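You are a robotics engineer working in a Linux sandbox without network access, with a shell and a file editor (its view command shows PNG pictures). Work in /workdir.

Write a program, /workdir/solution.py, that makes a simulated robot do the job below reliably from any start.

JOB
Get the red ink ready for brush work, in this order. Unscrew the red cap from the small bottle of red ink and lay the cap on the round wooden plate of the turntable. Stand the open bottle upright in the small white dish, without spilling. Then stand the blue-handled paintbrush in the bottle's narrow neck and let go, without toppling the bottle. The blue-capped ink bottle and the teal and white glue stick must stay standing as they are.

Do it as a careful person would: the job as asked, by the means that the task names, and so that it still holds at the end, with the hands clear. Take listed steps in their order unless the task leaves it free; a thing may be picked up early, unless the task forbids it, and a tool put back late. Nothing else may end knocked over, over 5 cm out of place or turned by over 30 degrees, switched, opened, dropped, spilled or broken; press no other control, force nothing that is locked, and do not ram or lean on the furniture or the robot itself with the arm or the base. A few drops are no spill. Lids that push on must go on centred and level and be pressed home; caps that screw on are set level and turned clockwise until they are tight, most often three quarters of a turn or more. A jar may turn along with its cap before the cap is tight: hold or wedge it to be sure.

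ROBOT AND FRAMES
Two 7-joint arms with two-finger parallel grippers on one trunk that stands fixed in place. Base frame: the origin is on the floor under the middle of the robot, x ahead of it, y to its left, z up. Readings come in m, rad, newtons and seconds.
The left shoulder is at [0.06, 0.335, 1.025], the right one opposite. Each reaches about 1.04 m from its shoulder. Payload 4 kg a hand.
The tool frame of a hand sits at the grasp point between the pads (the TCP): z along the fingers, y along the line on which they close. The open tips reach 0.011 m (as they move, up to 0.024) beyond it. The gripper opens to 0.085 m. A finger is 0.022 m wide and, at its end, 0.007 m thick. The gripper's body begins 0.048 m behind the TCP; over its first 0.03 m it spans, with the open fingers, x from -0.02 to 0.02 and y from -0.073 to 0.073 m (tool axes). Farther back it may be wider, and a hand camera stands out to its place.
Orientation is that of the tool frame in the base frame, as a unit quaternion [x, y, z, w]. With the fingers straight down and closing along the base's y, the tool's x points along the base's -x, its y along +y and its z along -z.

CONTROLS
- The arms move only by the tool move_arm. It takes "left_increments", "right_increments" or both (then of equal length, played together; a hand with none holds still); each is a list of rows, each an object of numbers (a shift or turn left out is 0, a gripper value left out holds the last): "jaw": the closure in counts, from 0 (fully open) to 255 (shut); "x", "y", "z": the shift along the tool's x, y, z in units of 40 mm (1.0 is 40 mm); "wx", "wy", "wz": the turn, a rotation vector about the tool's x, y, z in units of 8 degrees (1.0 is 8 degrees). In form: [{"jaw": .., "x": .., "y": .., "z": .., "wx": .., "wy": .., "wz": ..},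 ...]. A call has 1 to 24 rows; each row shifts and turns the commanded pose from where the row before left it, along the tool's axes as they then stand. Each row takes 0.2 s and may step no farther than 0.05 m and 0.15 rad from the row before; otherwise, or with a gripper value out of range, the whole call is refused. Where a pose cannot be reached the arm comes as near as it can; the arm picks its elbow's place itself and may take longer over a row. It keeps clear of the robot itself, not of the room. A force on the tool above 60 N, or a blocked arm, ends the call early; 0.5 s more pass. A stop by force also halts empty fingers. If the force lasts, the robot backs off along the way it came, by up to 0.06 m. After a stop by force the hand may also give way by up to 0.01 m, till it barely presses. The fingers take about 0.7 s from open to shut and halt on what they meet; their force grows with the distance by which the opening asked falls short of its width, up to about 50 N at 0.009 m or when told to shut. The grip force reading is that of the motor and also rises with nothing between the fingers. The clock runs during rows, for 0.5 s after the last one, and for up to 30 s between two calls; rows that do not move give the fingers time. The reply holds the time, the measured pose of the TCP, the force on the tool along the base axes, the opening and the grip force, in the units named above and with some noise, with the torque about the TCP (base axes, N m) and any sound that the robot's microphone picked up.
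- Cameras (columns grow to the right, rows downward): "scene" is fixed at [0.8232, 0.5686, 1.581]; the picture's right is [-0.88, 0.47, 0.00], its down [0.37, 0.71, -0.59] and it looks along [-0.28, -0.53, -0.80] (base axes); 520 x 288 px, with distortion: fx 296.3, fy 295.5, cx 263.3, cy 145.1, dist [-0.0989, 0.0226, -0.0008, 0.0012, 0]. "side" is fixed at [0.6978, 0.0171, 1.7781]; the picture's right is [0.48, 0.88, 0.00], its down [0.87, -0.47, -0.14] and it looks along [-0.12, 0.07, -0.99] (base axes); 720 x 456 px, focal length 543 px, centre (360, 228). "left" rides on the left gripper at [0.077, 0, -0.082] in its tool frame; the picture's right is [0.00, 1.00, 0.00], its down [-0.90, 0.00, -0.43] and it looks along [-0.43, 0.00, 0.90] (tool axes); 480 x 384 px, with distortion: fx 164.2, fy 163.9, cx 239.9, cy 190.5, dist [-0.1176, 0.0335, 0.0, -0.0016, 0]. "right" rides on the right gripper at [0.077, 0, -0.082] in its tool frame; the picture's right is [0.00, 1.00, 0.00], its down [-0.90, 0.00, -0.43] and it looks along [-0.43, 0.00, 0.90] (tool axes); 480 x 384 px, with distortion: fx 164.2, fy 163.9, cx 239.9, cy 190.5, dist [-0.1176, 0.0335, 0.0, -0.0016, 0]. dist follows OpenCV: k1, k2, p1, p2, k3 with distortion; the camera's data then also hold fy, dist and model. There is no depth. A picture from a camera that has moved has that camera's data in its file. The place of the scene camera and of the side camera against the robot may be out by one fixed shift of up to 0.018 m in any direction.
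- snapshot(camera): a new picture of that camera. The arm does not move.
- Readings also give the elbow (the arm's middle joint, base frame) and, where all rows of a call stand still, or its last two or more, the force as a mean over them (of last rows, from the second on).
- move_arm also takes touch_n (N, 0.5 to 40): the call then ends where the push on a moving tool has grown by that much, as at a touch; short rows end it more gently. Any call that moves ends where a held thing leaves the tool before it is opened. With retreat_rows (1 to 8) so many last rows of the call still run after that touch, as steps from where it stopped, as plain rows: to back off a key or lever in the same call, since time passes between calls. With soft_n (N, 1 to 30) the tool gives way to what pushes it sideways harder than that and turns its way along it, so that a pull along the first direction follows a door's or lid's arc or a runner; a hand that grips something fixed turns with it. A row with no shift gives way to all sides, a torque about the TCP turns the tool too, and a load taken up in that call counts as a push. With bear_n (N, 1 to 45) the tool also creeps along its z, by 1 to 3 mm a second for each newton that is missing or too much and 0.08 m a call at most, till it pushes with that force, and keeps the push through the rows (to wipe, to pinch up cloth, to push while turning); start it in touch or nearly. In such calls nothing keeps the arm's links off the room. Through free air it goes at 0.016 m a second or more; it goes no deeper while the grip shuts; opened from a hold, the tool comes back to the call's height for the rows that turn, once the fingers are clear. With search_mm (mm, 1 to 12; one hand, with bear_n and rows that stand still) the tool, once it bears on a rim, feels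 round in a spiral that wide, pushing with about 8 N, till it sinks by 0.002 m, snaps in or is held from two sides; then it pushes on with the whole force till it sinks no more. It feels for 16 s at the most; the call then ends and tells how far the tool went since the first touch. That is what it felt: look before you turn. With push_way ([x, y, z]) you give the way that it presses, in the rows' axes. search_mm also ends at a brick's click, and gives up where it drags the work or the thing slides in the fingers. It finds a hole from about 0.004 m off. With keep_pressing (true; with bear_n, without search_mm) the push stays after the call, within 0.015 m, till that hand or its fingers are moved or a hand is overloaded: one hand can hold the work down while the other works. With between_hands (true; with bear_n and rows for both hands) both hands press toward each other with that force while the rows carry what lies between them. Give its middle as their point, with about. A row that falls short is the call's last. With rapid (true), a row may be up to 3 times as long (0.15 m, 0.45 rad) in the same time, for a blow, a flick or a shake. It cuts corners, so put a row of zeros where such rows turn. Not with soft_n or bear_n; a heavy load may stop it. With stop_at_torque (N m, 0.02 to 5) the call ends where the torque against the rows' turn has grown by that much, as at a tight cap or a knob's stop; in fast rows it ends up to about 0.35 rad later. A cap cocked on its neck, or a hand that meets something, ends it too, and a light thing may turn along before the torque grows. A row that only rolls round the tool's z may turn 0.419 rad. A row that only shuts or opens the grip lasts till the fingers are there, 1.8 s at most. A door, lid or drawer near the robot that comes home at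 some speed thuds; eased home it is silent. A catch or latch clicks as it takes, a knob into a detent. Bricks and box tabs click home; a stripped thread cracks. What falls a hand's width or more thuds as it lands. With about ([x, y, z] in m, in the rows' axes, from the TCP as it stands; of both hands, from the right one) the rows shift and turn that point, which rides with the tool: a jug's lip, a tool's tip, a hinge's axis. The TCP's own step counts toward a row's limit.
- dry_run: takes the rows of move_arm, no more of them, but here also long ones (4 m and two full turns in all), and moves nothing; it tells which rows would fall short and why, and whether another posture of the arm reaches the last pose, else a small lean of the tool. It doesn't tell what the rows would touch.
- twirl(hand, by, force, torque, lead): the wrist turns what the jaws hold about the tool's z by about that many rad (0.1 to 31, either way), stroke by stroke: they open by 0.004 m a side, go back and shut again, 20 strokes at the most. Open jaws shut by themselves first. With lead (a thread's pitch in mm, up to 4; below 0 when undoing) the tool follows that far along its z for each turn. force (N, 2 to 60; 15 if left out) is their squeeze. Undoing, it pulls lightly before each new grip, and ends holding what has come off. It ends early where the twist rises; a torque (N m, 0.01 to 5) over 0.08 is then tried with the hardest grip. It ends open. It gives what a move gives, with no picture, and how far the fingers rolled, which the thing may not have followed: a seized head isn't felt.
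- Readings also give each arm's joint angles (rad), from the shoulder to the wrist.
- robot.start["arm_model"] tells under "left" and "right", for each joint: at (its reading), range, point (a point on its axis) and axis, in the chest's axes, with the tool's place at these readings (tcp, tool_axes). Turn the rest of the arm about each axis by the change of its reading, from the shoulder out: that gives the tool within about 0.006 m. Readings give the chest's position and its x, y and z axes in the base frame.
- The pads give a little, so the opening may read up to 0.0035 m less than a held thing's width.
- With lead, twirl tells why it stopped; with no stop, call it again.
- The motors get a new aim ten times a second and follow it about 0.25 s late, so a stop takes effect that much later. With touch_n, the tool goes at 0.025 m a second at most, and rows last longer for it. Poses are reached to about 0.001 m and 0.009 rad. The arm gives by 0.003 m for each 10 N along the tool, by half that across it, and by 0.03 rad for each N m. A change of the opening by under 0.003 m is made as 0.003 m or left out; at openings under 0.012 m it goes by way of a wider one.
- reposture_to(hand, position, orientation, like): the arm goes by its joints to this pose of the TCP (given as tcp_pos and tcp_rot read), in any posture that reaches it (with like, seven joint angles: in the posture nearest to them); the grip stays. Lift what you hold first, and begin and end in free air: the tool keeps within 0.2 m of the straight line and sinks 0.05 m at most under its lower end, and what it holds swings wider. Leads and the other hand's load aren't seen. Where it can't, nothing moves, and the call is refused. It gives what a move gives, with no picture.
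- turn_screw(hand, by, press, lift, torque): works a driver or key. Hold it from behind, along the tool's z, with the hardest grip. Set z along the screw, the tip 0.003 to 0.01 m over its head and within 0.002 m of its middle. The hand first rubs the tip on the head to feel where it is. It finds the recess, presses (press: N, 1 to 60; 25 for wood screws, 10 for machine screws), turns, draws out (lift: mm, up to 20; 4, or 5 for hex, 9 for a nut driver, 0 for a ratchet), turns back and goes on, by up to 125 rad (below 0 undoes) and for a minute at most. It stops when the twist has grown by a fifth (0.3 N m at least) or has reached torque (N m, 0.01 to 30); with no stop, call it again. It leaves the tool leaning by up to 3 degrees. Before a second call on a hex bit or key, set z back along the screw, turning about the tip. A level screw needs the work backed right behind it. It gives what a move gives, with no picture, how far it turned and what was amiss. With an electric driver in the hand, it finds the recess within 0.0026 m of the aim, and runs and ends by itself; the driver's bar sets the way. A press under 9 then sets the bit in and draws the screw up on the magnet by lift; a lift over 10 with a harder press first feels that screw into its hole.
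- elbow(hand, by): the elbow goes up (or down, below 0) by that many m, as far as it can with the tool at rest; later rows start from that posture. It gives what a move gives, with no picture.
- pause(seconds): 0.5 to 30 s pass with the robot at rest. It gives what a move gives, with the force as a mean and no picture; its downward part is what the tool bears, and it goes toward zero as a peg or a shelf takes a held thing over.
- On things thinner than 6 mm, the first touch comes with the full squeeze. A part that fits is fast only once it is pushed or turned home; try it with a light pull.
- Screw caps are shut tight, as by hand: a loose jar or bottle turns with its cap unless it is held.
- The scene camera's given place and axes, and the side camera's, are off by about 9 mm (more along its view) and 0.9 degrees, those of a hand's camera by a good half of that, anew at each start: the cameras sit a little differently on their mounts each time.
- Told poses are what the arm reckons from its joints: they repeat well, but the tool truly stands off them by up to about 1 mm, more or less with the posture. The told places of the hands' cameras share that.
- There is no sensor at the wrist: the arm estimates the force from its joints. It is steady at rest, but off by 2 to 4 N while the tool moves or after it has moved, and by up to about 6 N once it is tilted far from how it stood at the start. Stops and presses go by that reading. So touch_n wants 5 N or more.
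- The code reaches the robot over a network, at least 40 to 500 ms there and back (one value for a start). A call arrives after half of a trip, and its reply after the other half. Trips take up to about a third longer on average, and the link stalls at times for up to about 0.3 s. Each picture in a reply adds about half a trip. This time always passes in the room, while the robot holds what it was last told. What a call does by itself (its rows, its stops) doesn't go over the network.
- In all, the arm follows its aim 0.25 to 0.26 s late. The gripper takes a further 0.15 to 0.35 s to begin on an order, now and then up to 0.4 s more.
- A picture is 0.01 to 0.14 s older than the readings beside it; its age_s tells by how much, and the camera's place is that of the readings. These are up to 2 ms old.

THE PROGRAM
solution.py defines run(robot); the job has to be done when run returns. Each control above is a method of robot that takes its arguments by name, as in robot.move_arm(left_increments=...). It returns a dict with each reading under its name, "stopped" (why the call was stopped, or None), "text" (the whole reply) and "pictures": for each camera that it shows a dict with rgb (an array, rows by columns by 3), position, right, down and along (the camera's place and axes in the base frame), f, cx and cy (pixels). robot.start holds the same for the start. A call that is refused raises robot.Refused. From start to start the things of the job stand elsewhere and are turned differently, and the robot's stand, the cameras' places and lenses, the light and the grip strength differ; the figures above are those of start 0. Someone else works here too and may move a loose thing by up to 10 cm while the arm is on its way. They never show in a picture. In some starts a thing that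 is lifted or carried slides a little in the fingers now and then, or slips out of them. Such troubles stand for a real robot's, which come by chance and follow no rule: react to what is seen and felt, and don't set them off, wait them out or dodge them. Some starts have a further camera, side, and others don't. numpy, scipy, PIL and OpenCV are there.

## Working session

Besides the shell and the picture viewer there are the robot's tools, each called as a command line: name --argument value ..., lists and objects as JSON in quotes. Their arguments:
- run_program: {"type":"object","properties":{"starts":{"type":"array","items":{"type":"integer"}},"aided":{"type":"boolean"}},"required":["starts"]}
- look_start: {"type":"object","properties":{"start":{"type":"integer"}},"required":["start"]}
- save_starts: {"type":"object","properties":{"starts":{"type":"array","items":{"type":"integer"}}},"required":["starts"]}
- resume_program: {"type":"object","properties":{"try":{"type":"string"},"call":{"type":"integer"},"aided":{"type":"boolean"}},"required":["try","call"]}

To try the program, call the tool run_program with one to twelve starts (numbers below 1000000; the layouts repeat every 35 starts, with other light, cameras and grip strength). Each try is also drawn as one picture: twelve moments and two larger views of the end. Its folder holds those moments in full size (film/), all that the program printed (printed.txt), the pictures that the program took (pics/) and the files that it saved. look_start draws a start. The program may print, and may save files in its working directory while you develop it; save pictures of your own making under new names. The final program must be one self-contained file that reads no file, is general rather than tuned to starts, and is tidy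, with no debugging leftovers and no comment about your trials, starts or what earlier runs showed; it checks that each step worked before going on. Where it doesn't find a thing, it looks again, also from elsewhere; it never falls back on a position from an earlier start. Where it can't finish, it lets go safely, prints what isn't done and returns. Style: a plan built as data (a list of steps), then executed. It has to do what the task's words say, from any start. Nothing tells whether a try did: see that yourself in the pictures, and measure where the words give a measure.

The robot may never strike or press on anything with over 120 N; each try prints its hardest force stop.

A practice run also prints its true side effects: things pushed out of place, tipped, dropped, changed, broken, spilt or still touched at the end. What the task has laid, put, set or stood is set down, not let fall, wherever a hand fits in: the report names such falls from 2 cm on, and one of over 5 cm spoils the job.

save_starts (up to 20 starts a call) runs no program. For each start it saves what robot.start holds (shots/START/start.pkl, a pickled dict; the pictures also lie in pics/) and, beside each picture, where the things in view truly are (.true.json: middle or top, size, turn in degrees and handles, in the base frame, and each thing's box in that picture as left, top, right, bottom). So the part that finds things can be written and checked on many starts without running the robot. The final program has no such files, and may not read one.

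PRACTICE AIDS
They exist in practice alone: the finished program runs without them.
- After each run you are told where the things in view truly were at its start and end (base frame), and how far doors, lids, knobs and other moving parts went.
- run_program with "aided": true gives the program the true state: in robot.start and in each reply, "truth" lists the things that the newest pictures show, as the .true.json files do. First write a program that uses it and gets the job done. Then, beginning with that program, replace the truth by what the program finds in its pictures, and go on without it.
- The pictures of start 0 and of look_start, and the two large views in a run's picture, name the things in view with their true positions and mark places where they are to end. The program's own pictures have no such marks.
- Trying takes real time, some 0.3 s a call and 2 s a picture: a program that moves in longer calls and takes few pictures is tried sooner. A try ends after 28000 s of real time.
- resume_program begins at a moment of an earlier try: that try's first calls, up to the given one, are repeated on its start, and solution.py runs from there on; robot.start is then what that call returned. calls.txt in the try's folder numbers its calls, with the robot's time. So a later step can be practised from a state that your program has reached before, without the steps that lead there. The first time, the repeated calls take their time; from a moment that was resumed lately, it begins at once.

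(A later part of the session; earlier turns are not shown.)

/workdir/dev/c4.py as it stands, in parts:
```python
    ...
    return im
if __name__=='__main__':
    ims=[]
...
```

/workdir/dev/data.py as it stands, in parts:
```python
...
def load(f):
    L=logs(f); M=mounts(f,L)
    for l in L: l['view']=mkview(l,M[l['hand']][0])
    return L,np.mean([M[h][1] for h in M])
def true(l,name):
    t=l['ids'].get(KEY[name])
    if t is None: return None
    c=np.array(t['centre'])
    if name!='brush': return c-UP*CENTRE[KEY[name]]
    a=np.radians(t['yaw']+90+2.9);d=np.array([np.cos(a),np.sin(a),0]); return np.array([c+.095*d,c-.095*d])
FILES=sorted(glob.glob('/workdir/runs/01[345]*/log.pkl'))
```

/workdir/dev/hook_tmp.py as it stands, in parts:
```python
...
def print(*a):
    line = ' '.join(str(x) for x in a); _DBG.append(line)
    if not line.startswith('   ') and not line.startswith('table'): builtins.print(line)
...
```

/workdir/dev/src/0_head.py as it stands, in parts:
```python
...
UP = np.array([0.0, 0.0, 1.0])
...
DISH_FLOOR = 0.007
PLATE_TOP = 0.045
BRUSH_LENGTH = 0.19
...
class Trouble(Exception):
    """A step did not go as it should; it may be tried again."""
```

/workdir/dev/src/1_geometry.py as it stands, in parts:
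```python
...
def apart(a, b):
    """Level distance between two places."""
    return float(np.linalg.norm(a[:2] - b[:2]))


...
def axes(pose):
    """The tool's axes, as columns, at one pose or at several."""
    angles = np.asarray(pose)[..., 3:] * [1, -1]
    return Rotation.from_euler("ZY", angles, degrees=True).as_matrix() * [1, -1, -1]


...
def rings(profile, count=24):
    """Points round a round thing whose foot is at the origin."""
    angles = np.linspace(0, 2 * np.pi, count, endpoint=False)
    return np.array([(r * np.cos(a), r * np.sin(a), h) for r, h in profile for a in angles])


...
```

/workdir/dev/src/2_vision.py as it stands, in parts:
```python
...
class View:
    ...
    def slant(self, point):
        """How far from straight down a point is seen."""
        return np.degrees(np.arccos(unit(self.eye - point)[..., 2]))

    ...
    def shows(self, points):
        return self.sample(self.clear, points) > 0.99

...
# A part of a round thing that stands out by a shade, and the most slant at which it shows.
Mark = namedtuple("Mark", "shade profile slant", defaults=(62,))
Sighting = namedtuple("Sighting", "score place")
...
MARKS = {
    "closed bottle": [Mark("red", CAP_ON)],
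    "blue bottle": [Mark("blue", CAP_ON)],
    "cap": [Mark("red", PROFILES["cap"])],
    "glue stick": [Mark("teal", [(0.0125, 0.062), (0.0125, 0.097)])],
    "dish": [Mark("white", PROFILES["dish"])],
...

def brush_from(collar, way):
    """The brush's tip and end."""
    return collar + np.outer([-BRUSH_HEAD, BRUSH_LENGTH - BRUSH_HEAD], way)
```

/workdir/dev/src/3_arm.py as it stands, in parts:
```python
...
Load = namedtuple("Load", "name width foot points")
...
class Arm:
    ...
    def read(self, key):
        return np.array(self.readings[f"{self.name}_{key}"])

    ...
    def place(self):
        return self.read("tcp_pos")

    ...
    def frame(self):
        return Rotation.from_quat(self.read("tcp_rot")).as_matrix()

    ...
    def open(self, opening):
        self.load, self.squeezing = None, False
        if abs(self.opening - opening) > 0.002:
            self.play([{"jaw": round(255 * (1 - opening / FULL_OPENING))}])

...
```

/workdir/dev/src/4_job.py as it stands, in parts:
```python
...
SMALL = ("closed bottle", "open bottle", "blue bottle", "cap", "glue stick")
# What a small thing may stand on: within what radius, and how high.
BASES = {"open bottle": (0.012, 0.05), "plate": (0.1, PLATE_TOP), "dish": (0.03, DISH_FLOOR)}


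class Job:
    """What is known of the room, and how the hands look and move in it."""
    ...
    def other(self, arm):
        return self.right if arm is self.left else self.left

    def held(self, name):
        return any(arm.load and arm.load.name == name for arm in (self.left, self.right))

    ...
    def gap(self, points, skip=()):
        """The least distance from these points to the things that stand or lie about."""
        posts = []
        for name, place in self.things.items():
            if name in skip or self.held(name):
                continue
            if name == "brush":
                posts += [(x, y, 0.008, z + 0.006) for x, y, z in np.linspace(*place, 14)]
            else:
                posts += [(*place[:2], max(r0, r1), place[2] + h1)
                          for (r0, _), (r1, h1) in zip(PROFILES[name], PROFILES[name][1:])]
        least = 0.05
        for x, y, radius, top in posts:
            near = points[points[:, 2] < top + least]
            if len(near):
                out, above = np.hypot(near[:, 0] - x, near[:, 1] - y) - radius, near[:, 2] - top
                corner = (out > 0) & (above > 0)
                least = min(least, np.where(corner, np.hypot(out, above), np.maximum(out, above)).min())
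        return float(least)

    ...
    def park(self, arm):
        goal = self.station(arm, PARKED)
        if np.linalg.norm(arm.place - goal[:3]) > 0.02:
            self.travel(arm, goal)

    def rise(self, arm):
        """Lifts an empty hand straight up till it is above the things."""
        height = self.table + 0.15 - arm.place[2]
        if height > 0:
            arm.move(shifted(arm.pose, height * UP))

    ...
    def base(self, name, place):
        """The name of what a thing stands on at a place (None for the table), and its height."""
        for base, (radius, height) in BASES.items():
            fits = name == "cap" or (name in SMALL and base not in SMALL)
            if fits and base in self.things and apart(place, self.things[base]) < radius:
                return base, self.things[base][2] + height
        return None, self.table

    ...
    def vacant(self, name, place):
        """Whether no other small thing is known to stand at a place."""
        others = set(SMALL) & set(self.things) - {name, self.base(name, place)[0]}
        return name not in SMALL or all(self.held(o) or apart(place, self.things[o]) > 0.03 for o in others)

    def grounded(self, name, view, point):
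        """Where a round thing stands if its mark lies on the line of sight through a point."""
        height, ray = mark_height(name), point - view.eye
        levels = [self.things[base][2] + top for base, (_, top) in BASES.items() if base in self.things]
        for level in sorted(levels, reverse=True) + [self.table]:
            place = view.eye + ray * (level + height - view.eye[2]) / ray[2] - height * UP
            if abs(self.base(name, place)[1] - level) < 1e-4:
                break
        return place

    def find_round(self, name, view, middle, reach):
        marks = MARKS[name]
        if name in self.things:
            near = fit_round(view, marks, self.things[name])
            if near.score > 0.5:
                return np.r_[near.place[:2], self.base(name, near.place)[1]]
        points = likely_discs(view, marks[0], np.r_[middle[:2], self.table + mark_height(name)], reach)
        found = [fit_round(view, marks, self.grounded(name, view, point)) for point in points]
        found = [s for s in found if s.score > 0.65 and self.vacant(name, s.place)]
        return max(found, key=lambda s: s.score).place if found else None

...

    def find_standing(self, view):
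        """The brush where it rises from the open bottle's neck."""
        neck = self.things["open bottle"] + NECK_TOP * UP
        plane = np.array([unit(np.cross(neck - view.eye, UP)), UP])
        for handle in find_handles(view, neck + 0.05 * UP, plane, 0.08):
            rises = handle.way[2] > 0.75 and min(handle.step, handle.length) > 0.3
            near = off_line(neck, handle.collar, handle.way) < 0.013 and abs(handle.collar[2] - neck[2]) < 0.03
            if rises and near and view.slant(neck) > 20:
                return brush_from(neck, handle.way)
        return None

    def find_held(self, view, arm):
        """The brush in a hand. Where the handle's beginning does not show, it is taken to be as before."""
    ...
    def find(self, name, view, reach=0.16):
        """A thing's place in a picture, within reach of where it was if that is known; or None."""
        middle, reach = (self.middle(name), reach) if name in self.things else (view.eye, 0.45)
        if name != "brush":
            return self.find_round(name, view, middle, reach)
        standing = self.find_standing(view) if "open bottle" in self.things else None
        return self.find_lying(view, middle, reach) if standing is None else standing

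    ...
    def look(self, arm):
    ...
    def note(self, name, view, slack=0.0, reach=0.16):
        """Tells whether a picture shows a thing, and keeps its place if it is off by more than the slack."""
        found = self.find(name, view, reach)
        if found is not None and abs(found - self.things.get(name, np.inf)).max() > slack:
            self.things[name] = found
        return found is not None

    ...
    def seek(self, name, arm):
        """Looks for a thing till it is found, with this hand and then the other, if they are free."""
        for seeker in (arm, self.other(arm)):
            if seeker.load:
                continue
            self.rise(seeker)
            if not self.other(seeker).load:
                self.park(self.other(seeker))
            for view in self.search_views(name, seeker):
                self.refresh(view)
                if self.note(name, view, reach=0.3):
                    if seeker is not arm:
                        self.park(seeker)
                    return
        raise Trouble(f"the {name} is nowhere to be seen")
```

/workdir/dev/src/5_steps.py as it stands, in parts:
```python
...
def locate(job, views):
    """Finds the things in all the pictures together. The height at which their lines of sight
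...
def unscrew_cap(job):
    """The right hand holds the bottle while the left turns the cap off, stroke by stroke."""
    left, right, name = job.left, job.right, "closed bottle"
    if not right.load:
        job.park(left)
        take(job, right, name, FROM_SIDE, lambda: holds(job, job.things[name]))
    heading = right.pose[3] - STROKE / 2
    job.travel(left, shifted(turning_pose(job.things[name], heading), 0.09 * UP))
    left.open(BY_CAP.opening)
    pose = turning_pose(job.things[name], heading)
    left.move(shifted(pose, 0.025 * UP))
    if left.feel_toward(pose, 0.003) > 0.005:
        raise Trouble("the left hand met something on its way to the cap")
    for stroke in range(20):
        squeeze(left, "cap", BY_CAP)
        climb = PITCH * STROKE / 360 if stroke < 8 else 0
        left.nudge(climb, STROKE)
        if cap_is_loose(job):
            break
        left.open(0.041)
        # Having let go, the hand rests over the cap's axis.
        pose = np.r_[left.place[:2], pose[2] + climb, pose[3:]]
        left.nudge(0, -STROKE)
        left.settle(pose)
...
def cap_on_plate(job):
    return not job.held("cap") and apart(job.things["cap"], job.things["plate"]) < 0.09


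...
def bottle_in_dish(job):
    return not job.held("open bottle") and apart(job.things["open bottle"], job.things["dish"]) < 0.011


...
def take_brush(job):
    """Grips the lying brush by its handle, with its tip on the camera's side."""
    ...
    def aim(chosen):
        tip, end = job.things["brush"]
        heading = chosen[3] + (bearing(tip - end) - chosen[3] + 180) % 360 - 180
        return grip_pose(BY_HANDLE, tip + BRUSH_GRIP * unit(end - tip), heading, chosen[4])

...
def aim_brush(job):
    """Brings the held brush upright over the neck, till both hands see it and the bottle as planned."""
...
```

```bash
cd /workdir/dev && python3 - <<'E'
def sub(path,*pairs):
    s=open(path).read()
    for a,b in pairs:
        assert s.count(a)==1,(path,a,s.count(a))
        s=s.replace(a,b)
    open(path,'w').write(s)
sub('src/2_vision.py',('defaults=(62,)','defaults=(56,)'))
sub('src/4_job.py',
('''# What a small thing may stand on: within what radius, and how high.
BASES = {"open bottle": (0.012, 0.05), "plate": (0.1, PLATE_TOP), "dish": (0.03, DISH_FLOOR)}
''','''# What a thing may come to stand on, the highest first: within what radius, and how high.
IN_DISH = ("dish", 0.03, DISH_FLOOR)
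BASES = {"cap": [("open bottle", 0.012, 0.05), ("plate", 0.1, PLATE_TOP), IN_DISH], "open bottle": [IN_DISH]}
'''),
('''        for base, (radius, height) in BASES.items():
            fits = name == "cap" or (name in SMALL and base not in SMALL)
            if fits and base in self.things and apart(place, self.things[base]) < radius:
''','''        for base, radius, height in BASES.get(name, ()):
            if apart(place, self.things[base]) < radius:
'''),
('''        levels = [self.things[base][2] + top for base, (_, top) in BASES.items() if base in self.things]
        for level in sorted(levels, reverse=True) + [self.table]:
''','''        for level in [self.things[base][2] + top for base, _, top in BASES.get(name, ())] + [self.table]:
'''),
('''            if near.score > 0.5:
''','''            if near.score > 0.5 and self.vacant(name, near.place):
'''),
('''            if name == "brush":
                posts += [(x, y, 0.008, z + 0.006) for x, y, z in np.linspace(*place, 14)]
''','''            if name == "brush" and upright(place):
                posts.append((*self.things["open bottle"][:2], 0.06, place[0, 2] + BRUSH_LENGTH))
            elif name == "brush":
                posts += [(x, y, 0.008, z + 0.006) for x, y, z in np.linspace(*place, 14)]
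'''),
('''            if not self.other(seeker).load:
                self.park(self.other(seeker))
''','''            if not self.other(seeker).load:
                self.rise(self.other(seeker))
                self.park(self.other(seeker))
'''))
sub('src/2_vision.py',('''def brush_from(collar, way):''','''def upright(brush):
    return brush[1, 2] - brush[0, 2] > 0.12


def brush_from(collar, way):'''))
sub('src/5_steps.py',
('''    return not job.held("cap") and apart(job.things["cap"], job.things["plate"]) < 0.09
''','''    if job.left.load:
        return not job.held("cap")
    return apart(job.things["cap"], job.things["plate"]) < 0.09
'''),
('''            job.park(left)
            job.park(right)
            job.seek(name, left)
            job.seek("dish", left)
            raise Trouble("the open bottle is not where it was")''','''            raise Trouble("the open bottle is not seen where it was")'''),
('''    job.park(left)
    if not right.load:
        take_brush(job)
    hover = aim_brush(job)
''','''    job.park(left)
    if right.load:
        job.park(right)
        job.seek("open bottle", left)
        job.note("dish", job.look(left))
        if not bottle_in_dish(job):
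            return
        job.park(left)
    else:
        take_brush(job)
    hover = aim_brush(job)
'''),
('''    tip, end = job.things["brush"]
    return not job.held("brush") and end[2] - tip[2] > 0.12 and apart(tip, job.things["open bottle"]) < 0.035
''','''    return not job.held("brush") and upright(job.things["brush"])
'''))
E
./build.sh; cd ..; cat > dev/replay.py <<'E'
from data import *
from collections import defaultdict
import time
class FA:
    def __init__(s): s.load=None
    def located(s,p): return s.place+p@s.frame.T
def fake(z):
    j=Job.__new__(Job); j.left,j.right=FA(),FA(); j.table=z; j.things={}; j.ground=[]; return j
def setup(j,l,dz):
    me,ot=(j.left,j.right) if l['hand']=='left' else (j.right,j.left)
    me.load=l['load'] and Load(*l['load']); me.place,me.frame=l['place'],l['frame']
    ot.load=l['other'][2] and Load(*l['other'][2]); ot.place,ot.frame=l['other'][0][:3],axes(l['other'][0])
    j.things={k:np.array(x)+dz*UP for k,x in l['things'].items()}
if __name__=='__main__':
  rng=np.random.default_rng(0); S=defaultdict(list); files=FILES if len(sys.argv)<2 else sorted(glob.glob(sys.argv[1]))
  for f in files:
    L,z=load(f); j=fake(z); t=time.time(); locate(j,[l['view'] for l in L[:10]]); table=j.table
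    print(f[14:25],'table %.1f>%.1f'%(z*1000-750,table*1000-750),{k[:5]:round(float(np.abs(x-true(L[9],k))[...,:2].max()*1000),1) for k,x in j.things.items()},round(time.time()-t,1))
    for i,l in enumerate(L):
        if i<10: continue
        v=l['view']
        for name in l['things']:
            setup(j,l,table-.75)
            if j.held(name):
                if name=='brush' and l['hand']=='left':
                    b=j.find_held(v,j.right); ref=j.right.located(j.right.load.points[[0,-1]]); c=np.array(l['ids']['brush']['centre'])
                    S['held'].append((f[14:25],i,None if b is None else ((b-ref)[0]*1000).round(1),None if b is None else ((b.mean(0)-c)*1000).round(1)))
                continue
            T=true(l,name)
            standing=name=='brush' and upright(j.things[name])
            if standing:
                b=j.find(name,v); S['standing'].append((f[14:25],i,l['who'][:14],None if b is None else bool(upright(b)))); continue
            if T is None: T=j.things[name]
            mid=np.atleast_2d(T).mean(0); pts=np.linspace(*T,20)[2:] if name=='brush' else T+rings(MARKS[name][0].profile)
            vis=v.shows(pts[None]).mean(); sl=v.slant(pts.mean(0))
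            for moved in(0,1):
                j.things[name]=T+(table-.75)*UP
                if moved:
                    a=rng.uniform(0,6.28); j.things[name]=j.things[name]+rng.uniform(.03,.1)*np.array([np.cos(a),np.sin(a),0])
                    if name!='brush': j.things[name][2]=j.base(name,j.things[name])[1]
                p=j.find(name,v); e=None if p is None else np.abs(p-T).max()*1000
                if e is not None and e>12: print('    FALSE',name,i,l['who'][-40:],'moved',moved,'vis %.2f sl %.0f err %.0f'%(vis,sl,e))
                if vis>.8 and sl<45:
                    S[name,moved].append(np.nan if e is None else e)
                    if e is None: print('    miss',name,i,l['who'][-40:],'moved',moved,'vis %.2f sl %.0f'%(vis,sl))
  for k in sorted(k for k in S if isinstance(k,tuple)):
    e=np.array(S[k]); print(k,len(e),'miss',np.isnan(e).sum(),np.nanpercentile(e,[50,90,100]).round(1))
  for h in S['held']: print(h)
  print([s for s in S['standing'] if not s[3]],len(S['standing']))
E
time python3 dev/replay.py
```

```text
013_start26 table 2.0>-1.8 {'close': 0.9, 'blue ': 1.6, 'dish': 1.5, 'glue ': 1.2, 'plate': 3.5, 'brush': 3.6} 3.2
    miss plate 17 unscrew_cap moved 1 vis 1.00 sl 38
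    FALSE open bottle 30 stand_brush moved 1 vis 1.00 sl 32 err 23
013_start4/ table 2.8>-0.2 {'close': 0.7, 'blue ': 0.9, 'dish': 1.8, 'glue ': 1.4, 'plate': 5.2, 'brush': 2.4} 2.6
    miss blue bottle 17 unscrew_cap moved 1 vis 1.00 sl 43
    FALSE blue bottle 22 take<stand_bottle moved 0 vis 0.00 sl 63 err 35
    FALSE blue bottle 22 take<stand_bottle moved 1 vis 0.00 sl 63 err 35
    miss open bottle 27 watch<stand_brush moved 1 vis 1.00 sl 32
    miss open bottle 28 stand_brush moved 1 vis 1.00 sl 32
    FALSE open bottle 30 stand_brush moved 1 vis 1.00 sl 32 err 96
014_start10 table 3.8>-0.2 {'close': 1.7, 'blue ': 1.8, 'dish': 1.7, 'glue ': 1.5, 'plate': 6.5, 'brush': 2.1} 2.7
    miss brush 17 unscrew_cap moved 1 vis 0.89 sl 35
    miss brush 18 unscrew_cap moved 1 vis 0.83 sl 35
    miss brush 19 unscrew_cap moved 1 vis 0.83 sl 35
    miss brush 20 unscrew_cap moved 1 vis 0.83 sl 35
014_start11 table 1.6>-2.3 {'close': 0.5, 'blue ': 0.8, 'dish': 0.2, 'glue ': 1.6, 'plate': 6.5, 'brush': 1.9} 3.0
    miss blue bottle 17 unscrew_cap moved 1 vis 1.00 sl 32
    FALSE blue bottle 23 stays<set_down<stand_bottle moved 0 vis 0.00 sl 56 err 34
    FALSE blue bottle 23 stays<set_down<stand_bottle moved 1 vis 0.00 sl 56 err 34
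    FALSE blue bottle 29 stand_brush moved 1 vis 1.00 sl 60 err 66
    FALSE open bottle 31 watch<withdraw moved 1 vis 1.00 sl 21 err 12
    miss plate 32 watch<withdraw moved 1 vis 1.00 sl 15
    FALSE open bottle 32 watch<withdraw moved 0 vis 1.00 sl 49 err 109
014_start12 table 2.9>-0.3 {'close': 0.9, 'blue ': 1.0, 'dish': 1.1, 'glue ': 1.1, 'plate': 5.2, 'brush': 4.6} 2.5
    miss brush 17 unscrew_cap moved 1 vis 1.00 sl 43
    FALSE blue bottle 22 take<stand_bottle moved 0 vis 0.04 sl 52 err 22
    FALSE blue bottle 22 take<stand_bottle moved 1 vis 0.04 sl 52 err 22
    FALSE blue bottle 27 take<stand_bottle moved 0 vis 0.00 sl 55 err 24
    FALSE blue bottle 27 take<stand_bottle moved 1 vis 0.00 sl 55 err 23
    FALSE blue bottle 29 stays<set_down<stand_bottle moved 0 vis 0.00 sl 51 err 28
    FALSE blue bottle 29 stays<set_down<stand_bottle moved 1 vis 0.00 sl 51 err 28
    FALSE blue bottle 30 stays<close_in<take_brush<stand_brush moved 1 vis 1.00 sl 51 err 27
    FALSE open bottle 33 stays<stand_brush moved 1 vis 1.00 sl 36 err 20
    miss plate 37 watch<withdraw moved 1 vis 1.00 sl 34
014_start13 table 2.5>0.7 {'close': 1.4, 'blue ': 2.2, 'dish': 0.3, 'glue ': 0.8, 'plate': 6.0, 'brush': 3.8} 2.7
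    miss plate 15 stays<set_down<lay_cap moved 1 vis 0.83 sl 22
    miss open bottle 18 take<stand_bottle moved 1 vis 0.81 sl 18
    FALSE blue bottle 20 stays<set_down<stand_bottle moved 0 vis 0.00 sl 53 err 28
    FALSE blue bottle 20 stays<set_down<stand_bottle moved 1 vis 0.00 sl 53 err 28
    miss open bottle 23 watch<stand_brush moved 0 vis 1.00 sl 32
    miss open bottle 23 watch<stand_brush moved 1 vis 1.00 sl 32
    FALSE plate 27 watch<withdraw moved 1 vis 0.92 sl 47 err 14
    FALSE open bottle 27 watch<withdraw moved 0 vis 1.00 sl 13 err 13
    miss open bottle 27 watch<withdraw moved 1 vis 1.00 sl 13
014_start14 table 1.8>-0.2 {'close': 0.7, 'blue ': 0.5, 'dish': 0.3, 'glue ': 1.1, 'plate': 3.4, 'brush': 3.5} 2.8
    miss plate 19 stays<set_down<lay_cap moved 1 vis 0.90 sl 22
    FALSE blue bottle 20 stays<close_in<take<stand_bottle moved 1 vis 0.19 sl 49 err 23
    FALSE blue bottle 21 stays<close_in<take<stand_bottle moved 0 vis 0.00 sl 54 err 26
    FALSE blue bottle 21 stays<close_in<take<stand_bottle moved 1 vis 0.00 sl 54 err 25
    FALSE open bottle 29 stand_brush moved 1 vis 1.00 sl 31 err 20
014_start2/ table 1.4>-1.7 {'close': 1.3, 'blue ': 1.1, 'dish': 0.6, 'glue ': 0.4, 'plate': 4.8, 'brush': 3.6} 2.8
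    FALSE blue bottle 17 unscrew_cap moved 1 vis 1.00 sl 40 err 22
    miss plate 19 stays<set_down<lay_cap moved 1 vis 0.92 sl 22
    FALSE blue bottle 22 take<stand_bottle moved 0 vis 0.00 sl 59 err 28
    FALSE blue bottle 22 take<stand_bottle moved 1 vis 0.00 sl 59 err 29
    FALSE open bottle 22 take<stand_bottle moved 1 vis 0.77 sl 19 err 23
    FALSE plate 27 watch<stand_brush moved 1 vis 0.42 sl 34 err 12
    FALSE plate 30 stand_brush moved 1 vis 0.42 sl 34 err 13
    miss plate 32 watch<withdraw moved 1 vis 1.00 sl 34
014_start3/ table 1.8>-0.3 {'close': 1.3, 'blue ': 0.8, 'dish': 1.1, 'glue ': 1.5, 'plate': 6.2, 'brush': 3.0} 2.9
014_start5/ table 2.7>-2.0 {'close': 0.8, 'blue ': 0.6, 'dish': 1.2, 'glue ': 1.6, 'plate': 9.4, 'brush': 2.4} 2.9
    miss plate 19 stays<set_down<lay_cap moved 1 vis 0.81 sl 21
    FALSE blue bottle 20 stays<close_in<take<stand_bottle moved 0 vis 0.06 sl 51 err 25
    FALSE blue bottle 20 stays<close_in<take<stand_bottle moved 1 vis 0.06 sl 51 err 24
    miss plate 32 watch<withdraw moved 1 vis 0.94 sl 26
014_start6/ table 1.9>-0.9 {'close': 0.5, 'blue ': 0.5, 'dish': 0.8, 'glue ': 0.9, 'plate': 8.3, 'brush': 4.1} 2.8
    miss plate 19 stays<set_down<lay_cap moved 1 vis 0.92 sl 25
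    miss plate 32 watch<withdraw moved 1 vis 1.00 sl 31
014_start7/ table 3.2>-0.7 {'close': 1.2, 'blue ': 0.5, 'dish': 1.3, 'glue ': 1.1, 'plate': 10.2, 'brush': 3.2} 3.0
    miss plate 19 stays<set_down<lay_cap moved 1 vis 0.83 sl 21
    miss open bottle 21 stays<close_in<take<stand_bottle moved 1 vis 1.00 sl 19
    FALSE blue bottle 22 take<stand_bottle moved 0 vis 0.00 sl 53 err 24
    FALSE blue bottle 22 take<stand_bottle moved 1 vis 0.00 sl 53 err 24
    FALSE open bottle 27 watch<stand_brush moved 1 vis 1.00 sl 32 err 13
    miss open bottle 29 stand_brush moved 1 vis 1.00 sl 32
    miss plate 32 watch<withdraw moved 1 vis 0.98 sl 35
014_start8/ table 1.9>-1.3 {'close': 0.7, 'blue ': 0.1, 'dish': 0.2, 'glue ': 1.2, 'plate': 4.3, 'brush': 2.8} 2.9
    miss plate 19 stays<set_down<lay_cap moved 1 vis 0.88 sl 21
    FALSE blue bottle 20 stays<close_in<take<stand_bottle moved 0 vis 0.00 sl 52 err 26
    FALSE blue bottle 20 stays<close_in<take<stand_bottle moved 1 vis 0.00 sl 52 err 26
    FALSE open bottle 22 take<stand_bottle moved 1 vis 0.73 sl 17 err 24
    FALSE blue bottle 24 stays<set_down<stand_bottle moved 0 vis 0.00 sl 59 err 42
    FALSE blue bottle 24 stays<set_down<stand_bottle moved 1 vis 0.00 sl 59 err 42
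    FALSE open bottle 29 stand_brush moved 1 vis 1.00 sl 33 err 150
    miss plate 32 watch<withdraw moved 1 vis 1.00 sl 35
014_start9/ table 2.3>-0.9 {'close': 1.3, 'blue ': 1.0, 'dish': 0.8, 'glue ': 1.4, 'plate': 6.2, 'brush': 3.5} 2.8
    FALSE blue bottle 22 take<stand_bottle moved 0 vis 0.00 sl 56 err 27
    FALSE blue bottle 22 take<stand_bottle moved 1 vis 0.00 sl 56 err 27
    FALSE open bottle 31 stand_brush moved 1 vis 1.00 sl 32 err 66
015_start10 table 3.0>-1.4 {'close': 2.1, 'blue ': 1.8, 'dish': 1.8, 'glue ': 1.3, 'plate': 3.1, 'brush': 1.9} 3.0
    miss brush 17 unscrew_cap moved 1 vis 0.89 sl 35
    FALSE blue bottle 22 take<stand_bottle moved 0 vis 0.00 sl 56 err 35
    FALSE blue bottle 22 take<stand_bottle moved 1 vis 0.00 sl 56 err 35
    miss brush 22 take<stand_bottle moved 1 vis 0.83 sl 40
    FALSE blue bottle 29 stand_brush moved 1 vis 1.00 sl 55 err 21
    FALSE plate 31 watch<withdraw moved 1 vis 0.46 sl 48 err 14
    miss plate 32 watch<withdraw moved 1 vis 0.98 sl 34
('blue bottle', 0) 85 miss 0 [1.2 2.3 2.8]
('blue bottle', 1) 85 miss 2 [ 1.4  2.3 22.1]
('brush', 0) 61 miss 0 [2.6 3.7 4.5]
('brush', 1) 61 miss 7 [2.4 3.6 4.6]
('cap', 0) 32 miss 0 [1.2 2.4 4. ]
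('cap', 1) 32 miss 0 [1.4 3.6 5.5]
('closed bottle', 0) 70 miss 0 [1.3 2.3 3.6]
('closed bottle', 1) 70 miss 0 [1.3 2.3 3.7]
('dish', 0) 122 miss 0 [1.3 2.3 2.8]
('dish', 1) 122 miss 0 [1.3 2.3 4.2]
('glue stick', 0) 34 miss 0 [1.8 2.2 3.2]
('glue stick', 1) 34 miss 0 [1.8 2.5 7.2]
('open bottle', 0) 118 miss 1 [ 1.6  2.8 12.8]
('open bottle', 1) 118 miss 7 [  1.8   4.4 149.7]
('plate', 0) 30 miss 0 [3.6 5.2 7.2]
('plate', 1) 30 miss 16 [4.7 5.9 6.2]
('013_start26', 27, array([-1.1, -0.4, -1. ]), array([ 0.1, -1. , -1.2]))
('013_start26', 28, array([-1.1, -0.4, -1.4]), array([-0. , -1.1, -1.5]))
('013_start26', 30, array([-6.8, -3.7,  1.2]), array([-0.5,  0.3,  1. ]))
('013_start4/', 27, array([-3.2, -0.4,  1.4]), array([-1.2,  1.4,  1.1]))
('013_start4/', 28, array([-2.8, -0.4,  2. ]), array([-0.9,  1.5,  1.7]))
('013_start4/', 30, array([-2.9, -0.4,  2.2]), array([-0.5, -0.4,  2.2]))
('014_start11', 27, array([-4.3, -2.4, -1. ]), array([-0.8, -1.6, -1.8]))
('014_start11', 29, array([-1.5, -0.8,  5.4]), array([-1.3, -0.5,  6.4]))
('014_start12', 32, array([-2.8, -1.2, -0.3]), array([ 0. , -0.5, -0. ]))
('014_start12', 34, array([-1.4, -0.4, -0.3]), array([ 0. , -0.4, -0.8]))
('014_start13', 23, array([-2.8, -1.6,  1.6]), array([-1.5,  0.7,  0.8]))
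('014_start13', 25, array([-3.2, -1.8, -2.4]), array([-1.2, -1.5, -1.1]))
('014_start14', 27, array([-2.5, -1.6,  2. ]), array([-0.8, -0.1,  1.4]))
('014_start14', 29, array([-1.8, -1.2,  1.2]), array([-0.2,  0.3,  1.1]))
('014_start2/', 27, array([-2.2, -1.3, -2.1]), array([-0. , -1.5, -1.9]))
('014_start2/', 29, array([ 0.5,  0.3, -1.7]), array([-0.6, -0.4, -2.7]))
('014_start3/', 31, array([-2.5, -1.4,  1.6]), array([-1.4, -0.1,  1.9]))
('014_start3/', 33, array([-2.8, -1.6,  2.7]), array([ 0. , -0.9,  1.7]))
('014_start5/', 27, array([-0.9, -0.5, -2.2]), array([ 1.1,  1.3, -2. ]))
('014_start5/', 29, array([-1. , -0.6, -2.8]), array([ 1.7,  1. , -2.3]))
('014_start6/', 27, array([-2.1, -1.4,  2.3]), array([-0.9,  0.7,  1.9]))
('014_start6/', 29, array([-2.4, -1.5,  1.2]), array([ 0.5, -0.4,  0.5]))
('014_start7/', 27, array([-2.1, -1.1, -0.3]), array([-0.7,  0.9, -0.7]))
('014_start7/', 29, array([-3.3, -1.9, -2.1]), array([ 0.1,  0.6, -1.8]))
('014_start8/', 27, array([-3.6, -2.6, -1.7]), array([-1.1, -0.7, -0.3]))
('014_start8/', 29, array([-4.6, -3.1, -0.4]), array([-0.9, -1. , -0.6]))
('014_start9/', 29, array([-2.2, -1.3, -0.7]), array([-1.3,  1.2,  0.1]))
('014_start9/', 31, array([-3. , -1.8, -1.1]), array([ 0.3, -0.9, -2.3]))
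('015_start10', 27, array([-5.8, -3.5, -4.1]), array([-1.3, -1.8, -1.8]))
('015_start10', 29, array([-2.6, -1.7, -3.4]), array([-2.1, -0.2, -3.4]))
[('014_start13', 27, 'watch<withdraw', None), ('014_start13', 28, 'watch<withdraw', None)] 38
real	2m5.798s
user	2m4.568s
sys	0m1.607s
```

```bash
cd /workdir/dev && ls -la . src && wc -l src/* && cat src/0_head.py src/1_geometry.py
```

```text
.:
total 9864
drwxr-xr-x 4 agent agent    4096 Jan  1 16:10 .
drwxr-xr-x 7 agent agent    4096 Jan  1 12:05 ..
-rw-r--r-- 1 agent agent 1836269 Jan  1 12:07 a.png
-rwxr-xr-x 1 agent agent     225 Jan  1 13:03 build.sh
-rw-r--r-- 1 agent agent    1009 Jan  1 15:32 c2.py
-rw-r--r-- 1 agent agent     773 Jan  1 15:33 c3.py
-rw-r--r-- 1 agent agent    1092 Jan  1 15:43 c4.py
-rw-r--r-- 1 agent agent    4113 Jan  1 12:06 calib.py
-rw-r--r-- 1 agent agent     534 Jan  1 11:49 cam.py
-rw-r--r-- 1 agent agent   63647 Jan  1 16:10 core.py
-rw-r--r-- 1 agent agent     969 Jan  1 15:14 crops.py
-rw-r--r-- 1 agent agent    1798 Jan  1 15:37 data.py
-rw-r--r-- 1 agent agent  306721 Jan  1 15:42 e1.pkl
-rw-r--r-- 1 agent agent    1619 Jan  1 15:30 e1.py
-rw-r--r-- 1 agent agent     705 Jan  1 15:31 e2.py
-rw-r--r-- 1 agent agent    1238 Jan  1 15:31 e3.py
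-rw-r--r-- 1 agent agent     712 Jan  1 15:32 e4.py
-rw-r--r-- 1 agent agent     268 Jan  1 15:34 e5.py
-rw-r--r-- 1 agent agent     776 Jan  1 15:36 e6.py
-rw-r--r-- 1 agent agent     837 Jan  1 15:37 e7.py
-rw-r--r-- 1 agent agent     393 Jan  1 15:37 e8.py
-rw-r--r-- 1 agent agent    1436 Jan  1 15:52 e9.py
-rw-r--r-- 1 agent agent    1144 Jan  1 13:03 feas.py
-rw-r--r-- 1 agent agent    4704 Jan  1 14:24 hook_aided.py
-rw-r--r-- 1 agent agent    5167 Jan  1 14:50 hook_tmp.py
-rw-r--r-- 1 agent agent    1545 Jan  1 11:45 kin.py
-rw-r--r-- 1 agent agent    1917 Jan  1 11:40 lib0.py
-rw-r--r-- 1 agent agent     642 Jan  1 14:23 logs.py
-rw-r--r-- 1 agent agent    5085 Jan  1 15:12 mounts.pkl
-rw-r--r-- 1 agent agent    3097 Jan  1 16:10 replay.py
-rw-r--r-- 1 agent agent 1224727 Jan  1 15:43 s1.png
-rw-r--r-- 1 agent agent 3347629 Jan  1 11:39 s2.png
-rw-r--r-- 1 agent agent 3141197 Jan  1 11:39 s3.png
-rw-r--r-- 1 agent agent     769 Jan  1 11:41 sheet.py
drwxr-xr-x 2 agent agent    4096 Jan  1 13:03 src
drwxr-xr-x 2 agent agent    4096 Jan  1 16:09 src_aided_backup
-rw-r--r-- 1 agent agent     605 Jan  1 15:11 stats.py
-rw-r--r-- 1 agent agent    3044 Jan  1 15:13 stats2.py
-rw-r--r-- 1 agent agent    1249 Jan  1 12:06 t1.py
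-rw-r--r-- 1 agent agent    1461 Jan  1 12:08 t1b.py
-rw-r--r-- 1 agent agent     588 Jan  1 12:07 t2.py
-rw-r--r-- 1 agent agent     540 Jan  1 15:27 t3.py
-rw-r--r-- 1 agent agent     436 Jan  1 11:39 tr.py

src:
total 84
drwxr-xr-x 2 agent agent  4096 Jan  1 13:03 .
drwxr-xr-x 4 agent agent  4096 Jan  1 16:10 ..
-rw-r--r-- 1 agent agent  1805 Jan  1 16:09 0_head.py
-rw-r--r-- 1 agent agent  3260 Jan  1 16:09 1_geometry.py
-rw-r--r-- 1 agent agent 17060 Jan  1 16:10 2_vision.py
-rw-r--r-- 1 agent agent  6083 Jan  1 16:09 3_arm.py
-rw-r--r-- 1 agent agent 14088 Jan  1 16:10 4_job.py
-rw-r--r-- 1 agent agent 21351 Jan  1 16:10 5_steps.py
   46 src/0_head.py
   93 src/1_geometry.py
  347 src/2_vision.py
  147 src/3_arm.py
  285 src/4_job.py
  523 src/5_steps.py
 1441 total
"""Get the red ink ready for brush work.

The hand cameras are calibrated on the table's grain and find the things. The left hand
stands the closed bottle where both hands reach it, the right hand holds it, and the left
unscrews the cap and lays it on the turntable. The left hand then stands the bottle in the
dish, and the right hand stands the brush in its neck.

Lengths are in metres and angles in degrees. A pose is [x, y, z, heading, lean]: the fingers
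lean from straight down toward the heading and close along a level line; the camera is on
the side of the heading. A thing's place is the middle of its foot.
"""
from collections import namedtuple
from contextlib import nullcontext, suppress
from functools import cached_property, lru_cache
from itertools import combinations, product

import cv2
import numpy as np
from scipy.optimize import least_squares
from scipy.spatial import ConvexHull, cKDTree
from scipy.spatial.transform import Rotation

UP = np.array([0.0, 0.0, 1.0])

# Round things, as (radius, height) from the foot upward.
PROFILES = {
    "closed bottle": [(0.0205, 0.0), (0.0205, 0.034), (0.016, 0.046), (0.016, 0.059)],
    "open bottle": [(0.0205, 0.0), (0.0205, 0.034), (0.0135, 0.045), (0.0135, 0.056)],
    "blue bottle": [(0.0205, 0.0), (0.0205, 0.034), (0.016, 0.046), (0.016, 0.059)],
    "cap": [(0.016, 0.0), (0.016, 0.013)],
    "dish": [(0.03, 0.0), (0.045, 0.029)],
    "plate": [(0.106, 0.031), (0.106, 0.045)],
    "glue stick": [(0.0125, 0.0), (0.0125, 0.097)],
}
CAP_SEAT = 0.046        # the cap's foot above the bottle's
NECK_TOP = 0.056
DISH_FLOOR = 0.007
PLATE_TOP = 0.045
BRUSH_LENGTH = 0.19
BRUSH_RADIUS = 0.0055
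BRUSH_HEAD = 0.05       # ferrule and bristles


class Trouble(Exception):
    """A step did not go as it should; it may be tried again."""


# ------------------------------------------------------------------ geometry

def unit(vectors):
    return vectors / np.linalg.norm(vectors, axis=-1, keepdims=True)


def apart(a, b):
    """Level distance between two places."""
    return float(np.linalg.norm(a[:2] - b[:2]))


def off_line(point, start, way):
    """A point's distance from a line."""
    return float(np.linalg.norm(np.cross(point - start, way)))


def bearing(vector):
    return float(np.degrees(np.arctan2(vector[1], vector[0])))


def axes(pose):
    """The tool's axes, as columns, at one pose or at several."""
    angles = np.asarray(pose)[..., 3:] * [1, -1]
    return Rotation.from_euler("ZY", angles, degrees=True).as_matrix() * [1, -1, -1]


def pose_with(tool_point, place, heading, lean):
    """The pose that brings a point of the tool to a place."""
    pose = np.r_[place, heading, lean]
    pose[:3] -= axes(pose) @ tool_point
    return pose


def shifted(pose, shift):
    return pose + np.r_[shift, 0, 0]


def backed(pose, distance):
    """The pose drawn back along the fingers."""
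    return shifted(pose, -distance * axes(pose)[:, 2])


def between(path, step, turn):
    """Poses along a path, past its first one, at most a step and a turn apart."""
    poses = []
    for a, b in zip(path, path[1:]):
        count = max(np.linalg.norm(b[:3] - a[:3]) / step, np.linalg.norm(b[3:] - a[3:]) / turn, 1)
        poses.extend(np.linspace(a, b, int(np.ceil(count)) + 1)[1:])
    return np.array(poses)


def rings(profile, count=24):
    """Points round a round thing whose foot is at the origin."""
    angles = np.linspace(0, 2 * np.pi, count, endpoint=False)
    return np.array([(r * np.cos(a), r * np.sin(a), h) for r, h in profile for a in angles])


def hand_boxes(opening):
    """The hand's outline in the tool frame, as boxes given by their x, y and z spans."""
    gap = opening / 2
    wide = max(0.062, gap + 0.031)
    finger = [((-0.011, 0.011), (gap, gap + 0.008), (-0.016, 0.022)),
              ((-0.014, 0.014), (gap, gap + 0.024), (-0.03, -0.014))]
    return finger + [(x, (-y[1], -y[0]), z) for x, y, z in finger] + [
        ((-0.02, 0.02), (-wide, wide), (-0.09, -0.03)),
        ((-0.037, 0.037), (-0.037, 0.037), (-0.13, -0.08)),
        ((-0.052, -0.037), (-0.017, 0.017), (-0.12, -0.08)),
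        ((0.04, 0.092), (-0.015, 0.015), (-0.113, -0.076)),
        ((-0.04, 0.08), (-0.045, 0.045), (-0.175, -0.13)),
        ((-0.042, 0.042), (-0.042, 0.042), (-0.35, -0.175))]


@lru_cache(maxsize=None)
def hand_parts(opening_mm):
    """Points on each of the hand's boxes in the tool frame."""
    parts = []
    for box in hand_boxes(opening_mm / 1000):
        spacing = 0.012 if box[2][1] > -0.1 else 0.024
        ticks = [np.linspace(low, high, int((high - low) / spacing) + 2) for low, high in box]
        parts.append(np.array([p for p in product(*ticks) if any(v in span for v, span in zip(p, box))]))
    return parts


def hand_points(opening):
    return np.concatenate(hand_parts(round(1000 * opening)))


def placed(points, poses):
    """Points of the tool in the base frame, for all the poses together."""
    poses = np.atleast_2d(poses)
    return (points @ axes(poses).transpose(0, 2, 1) + poses[:, None, :3]).reshape(-1, 3)
```

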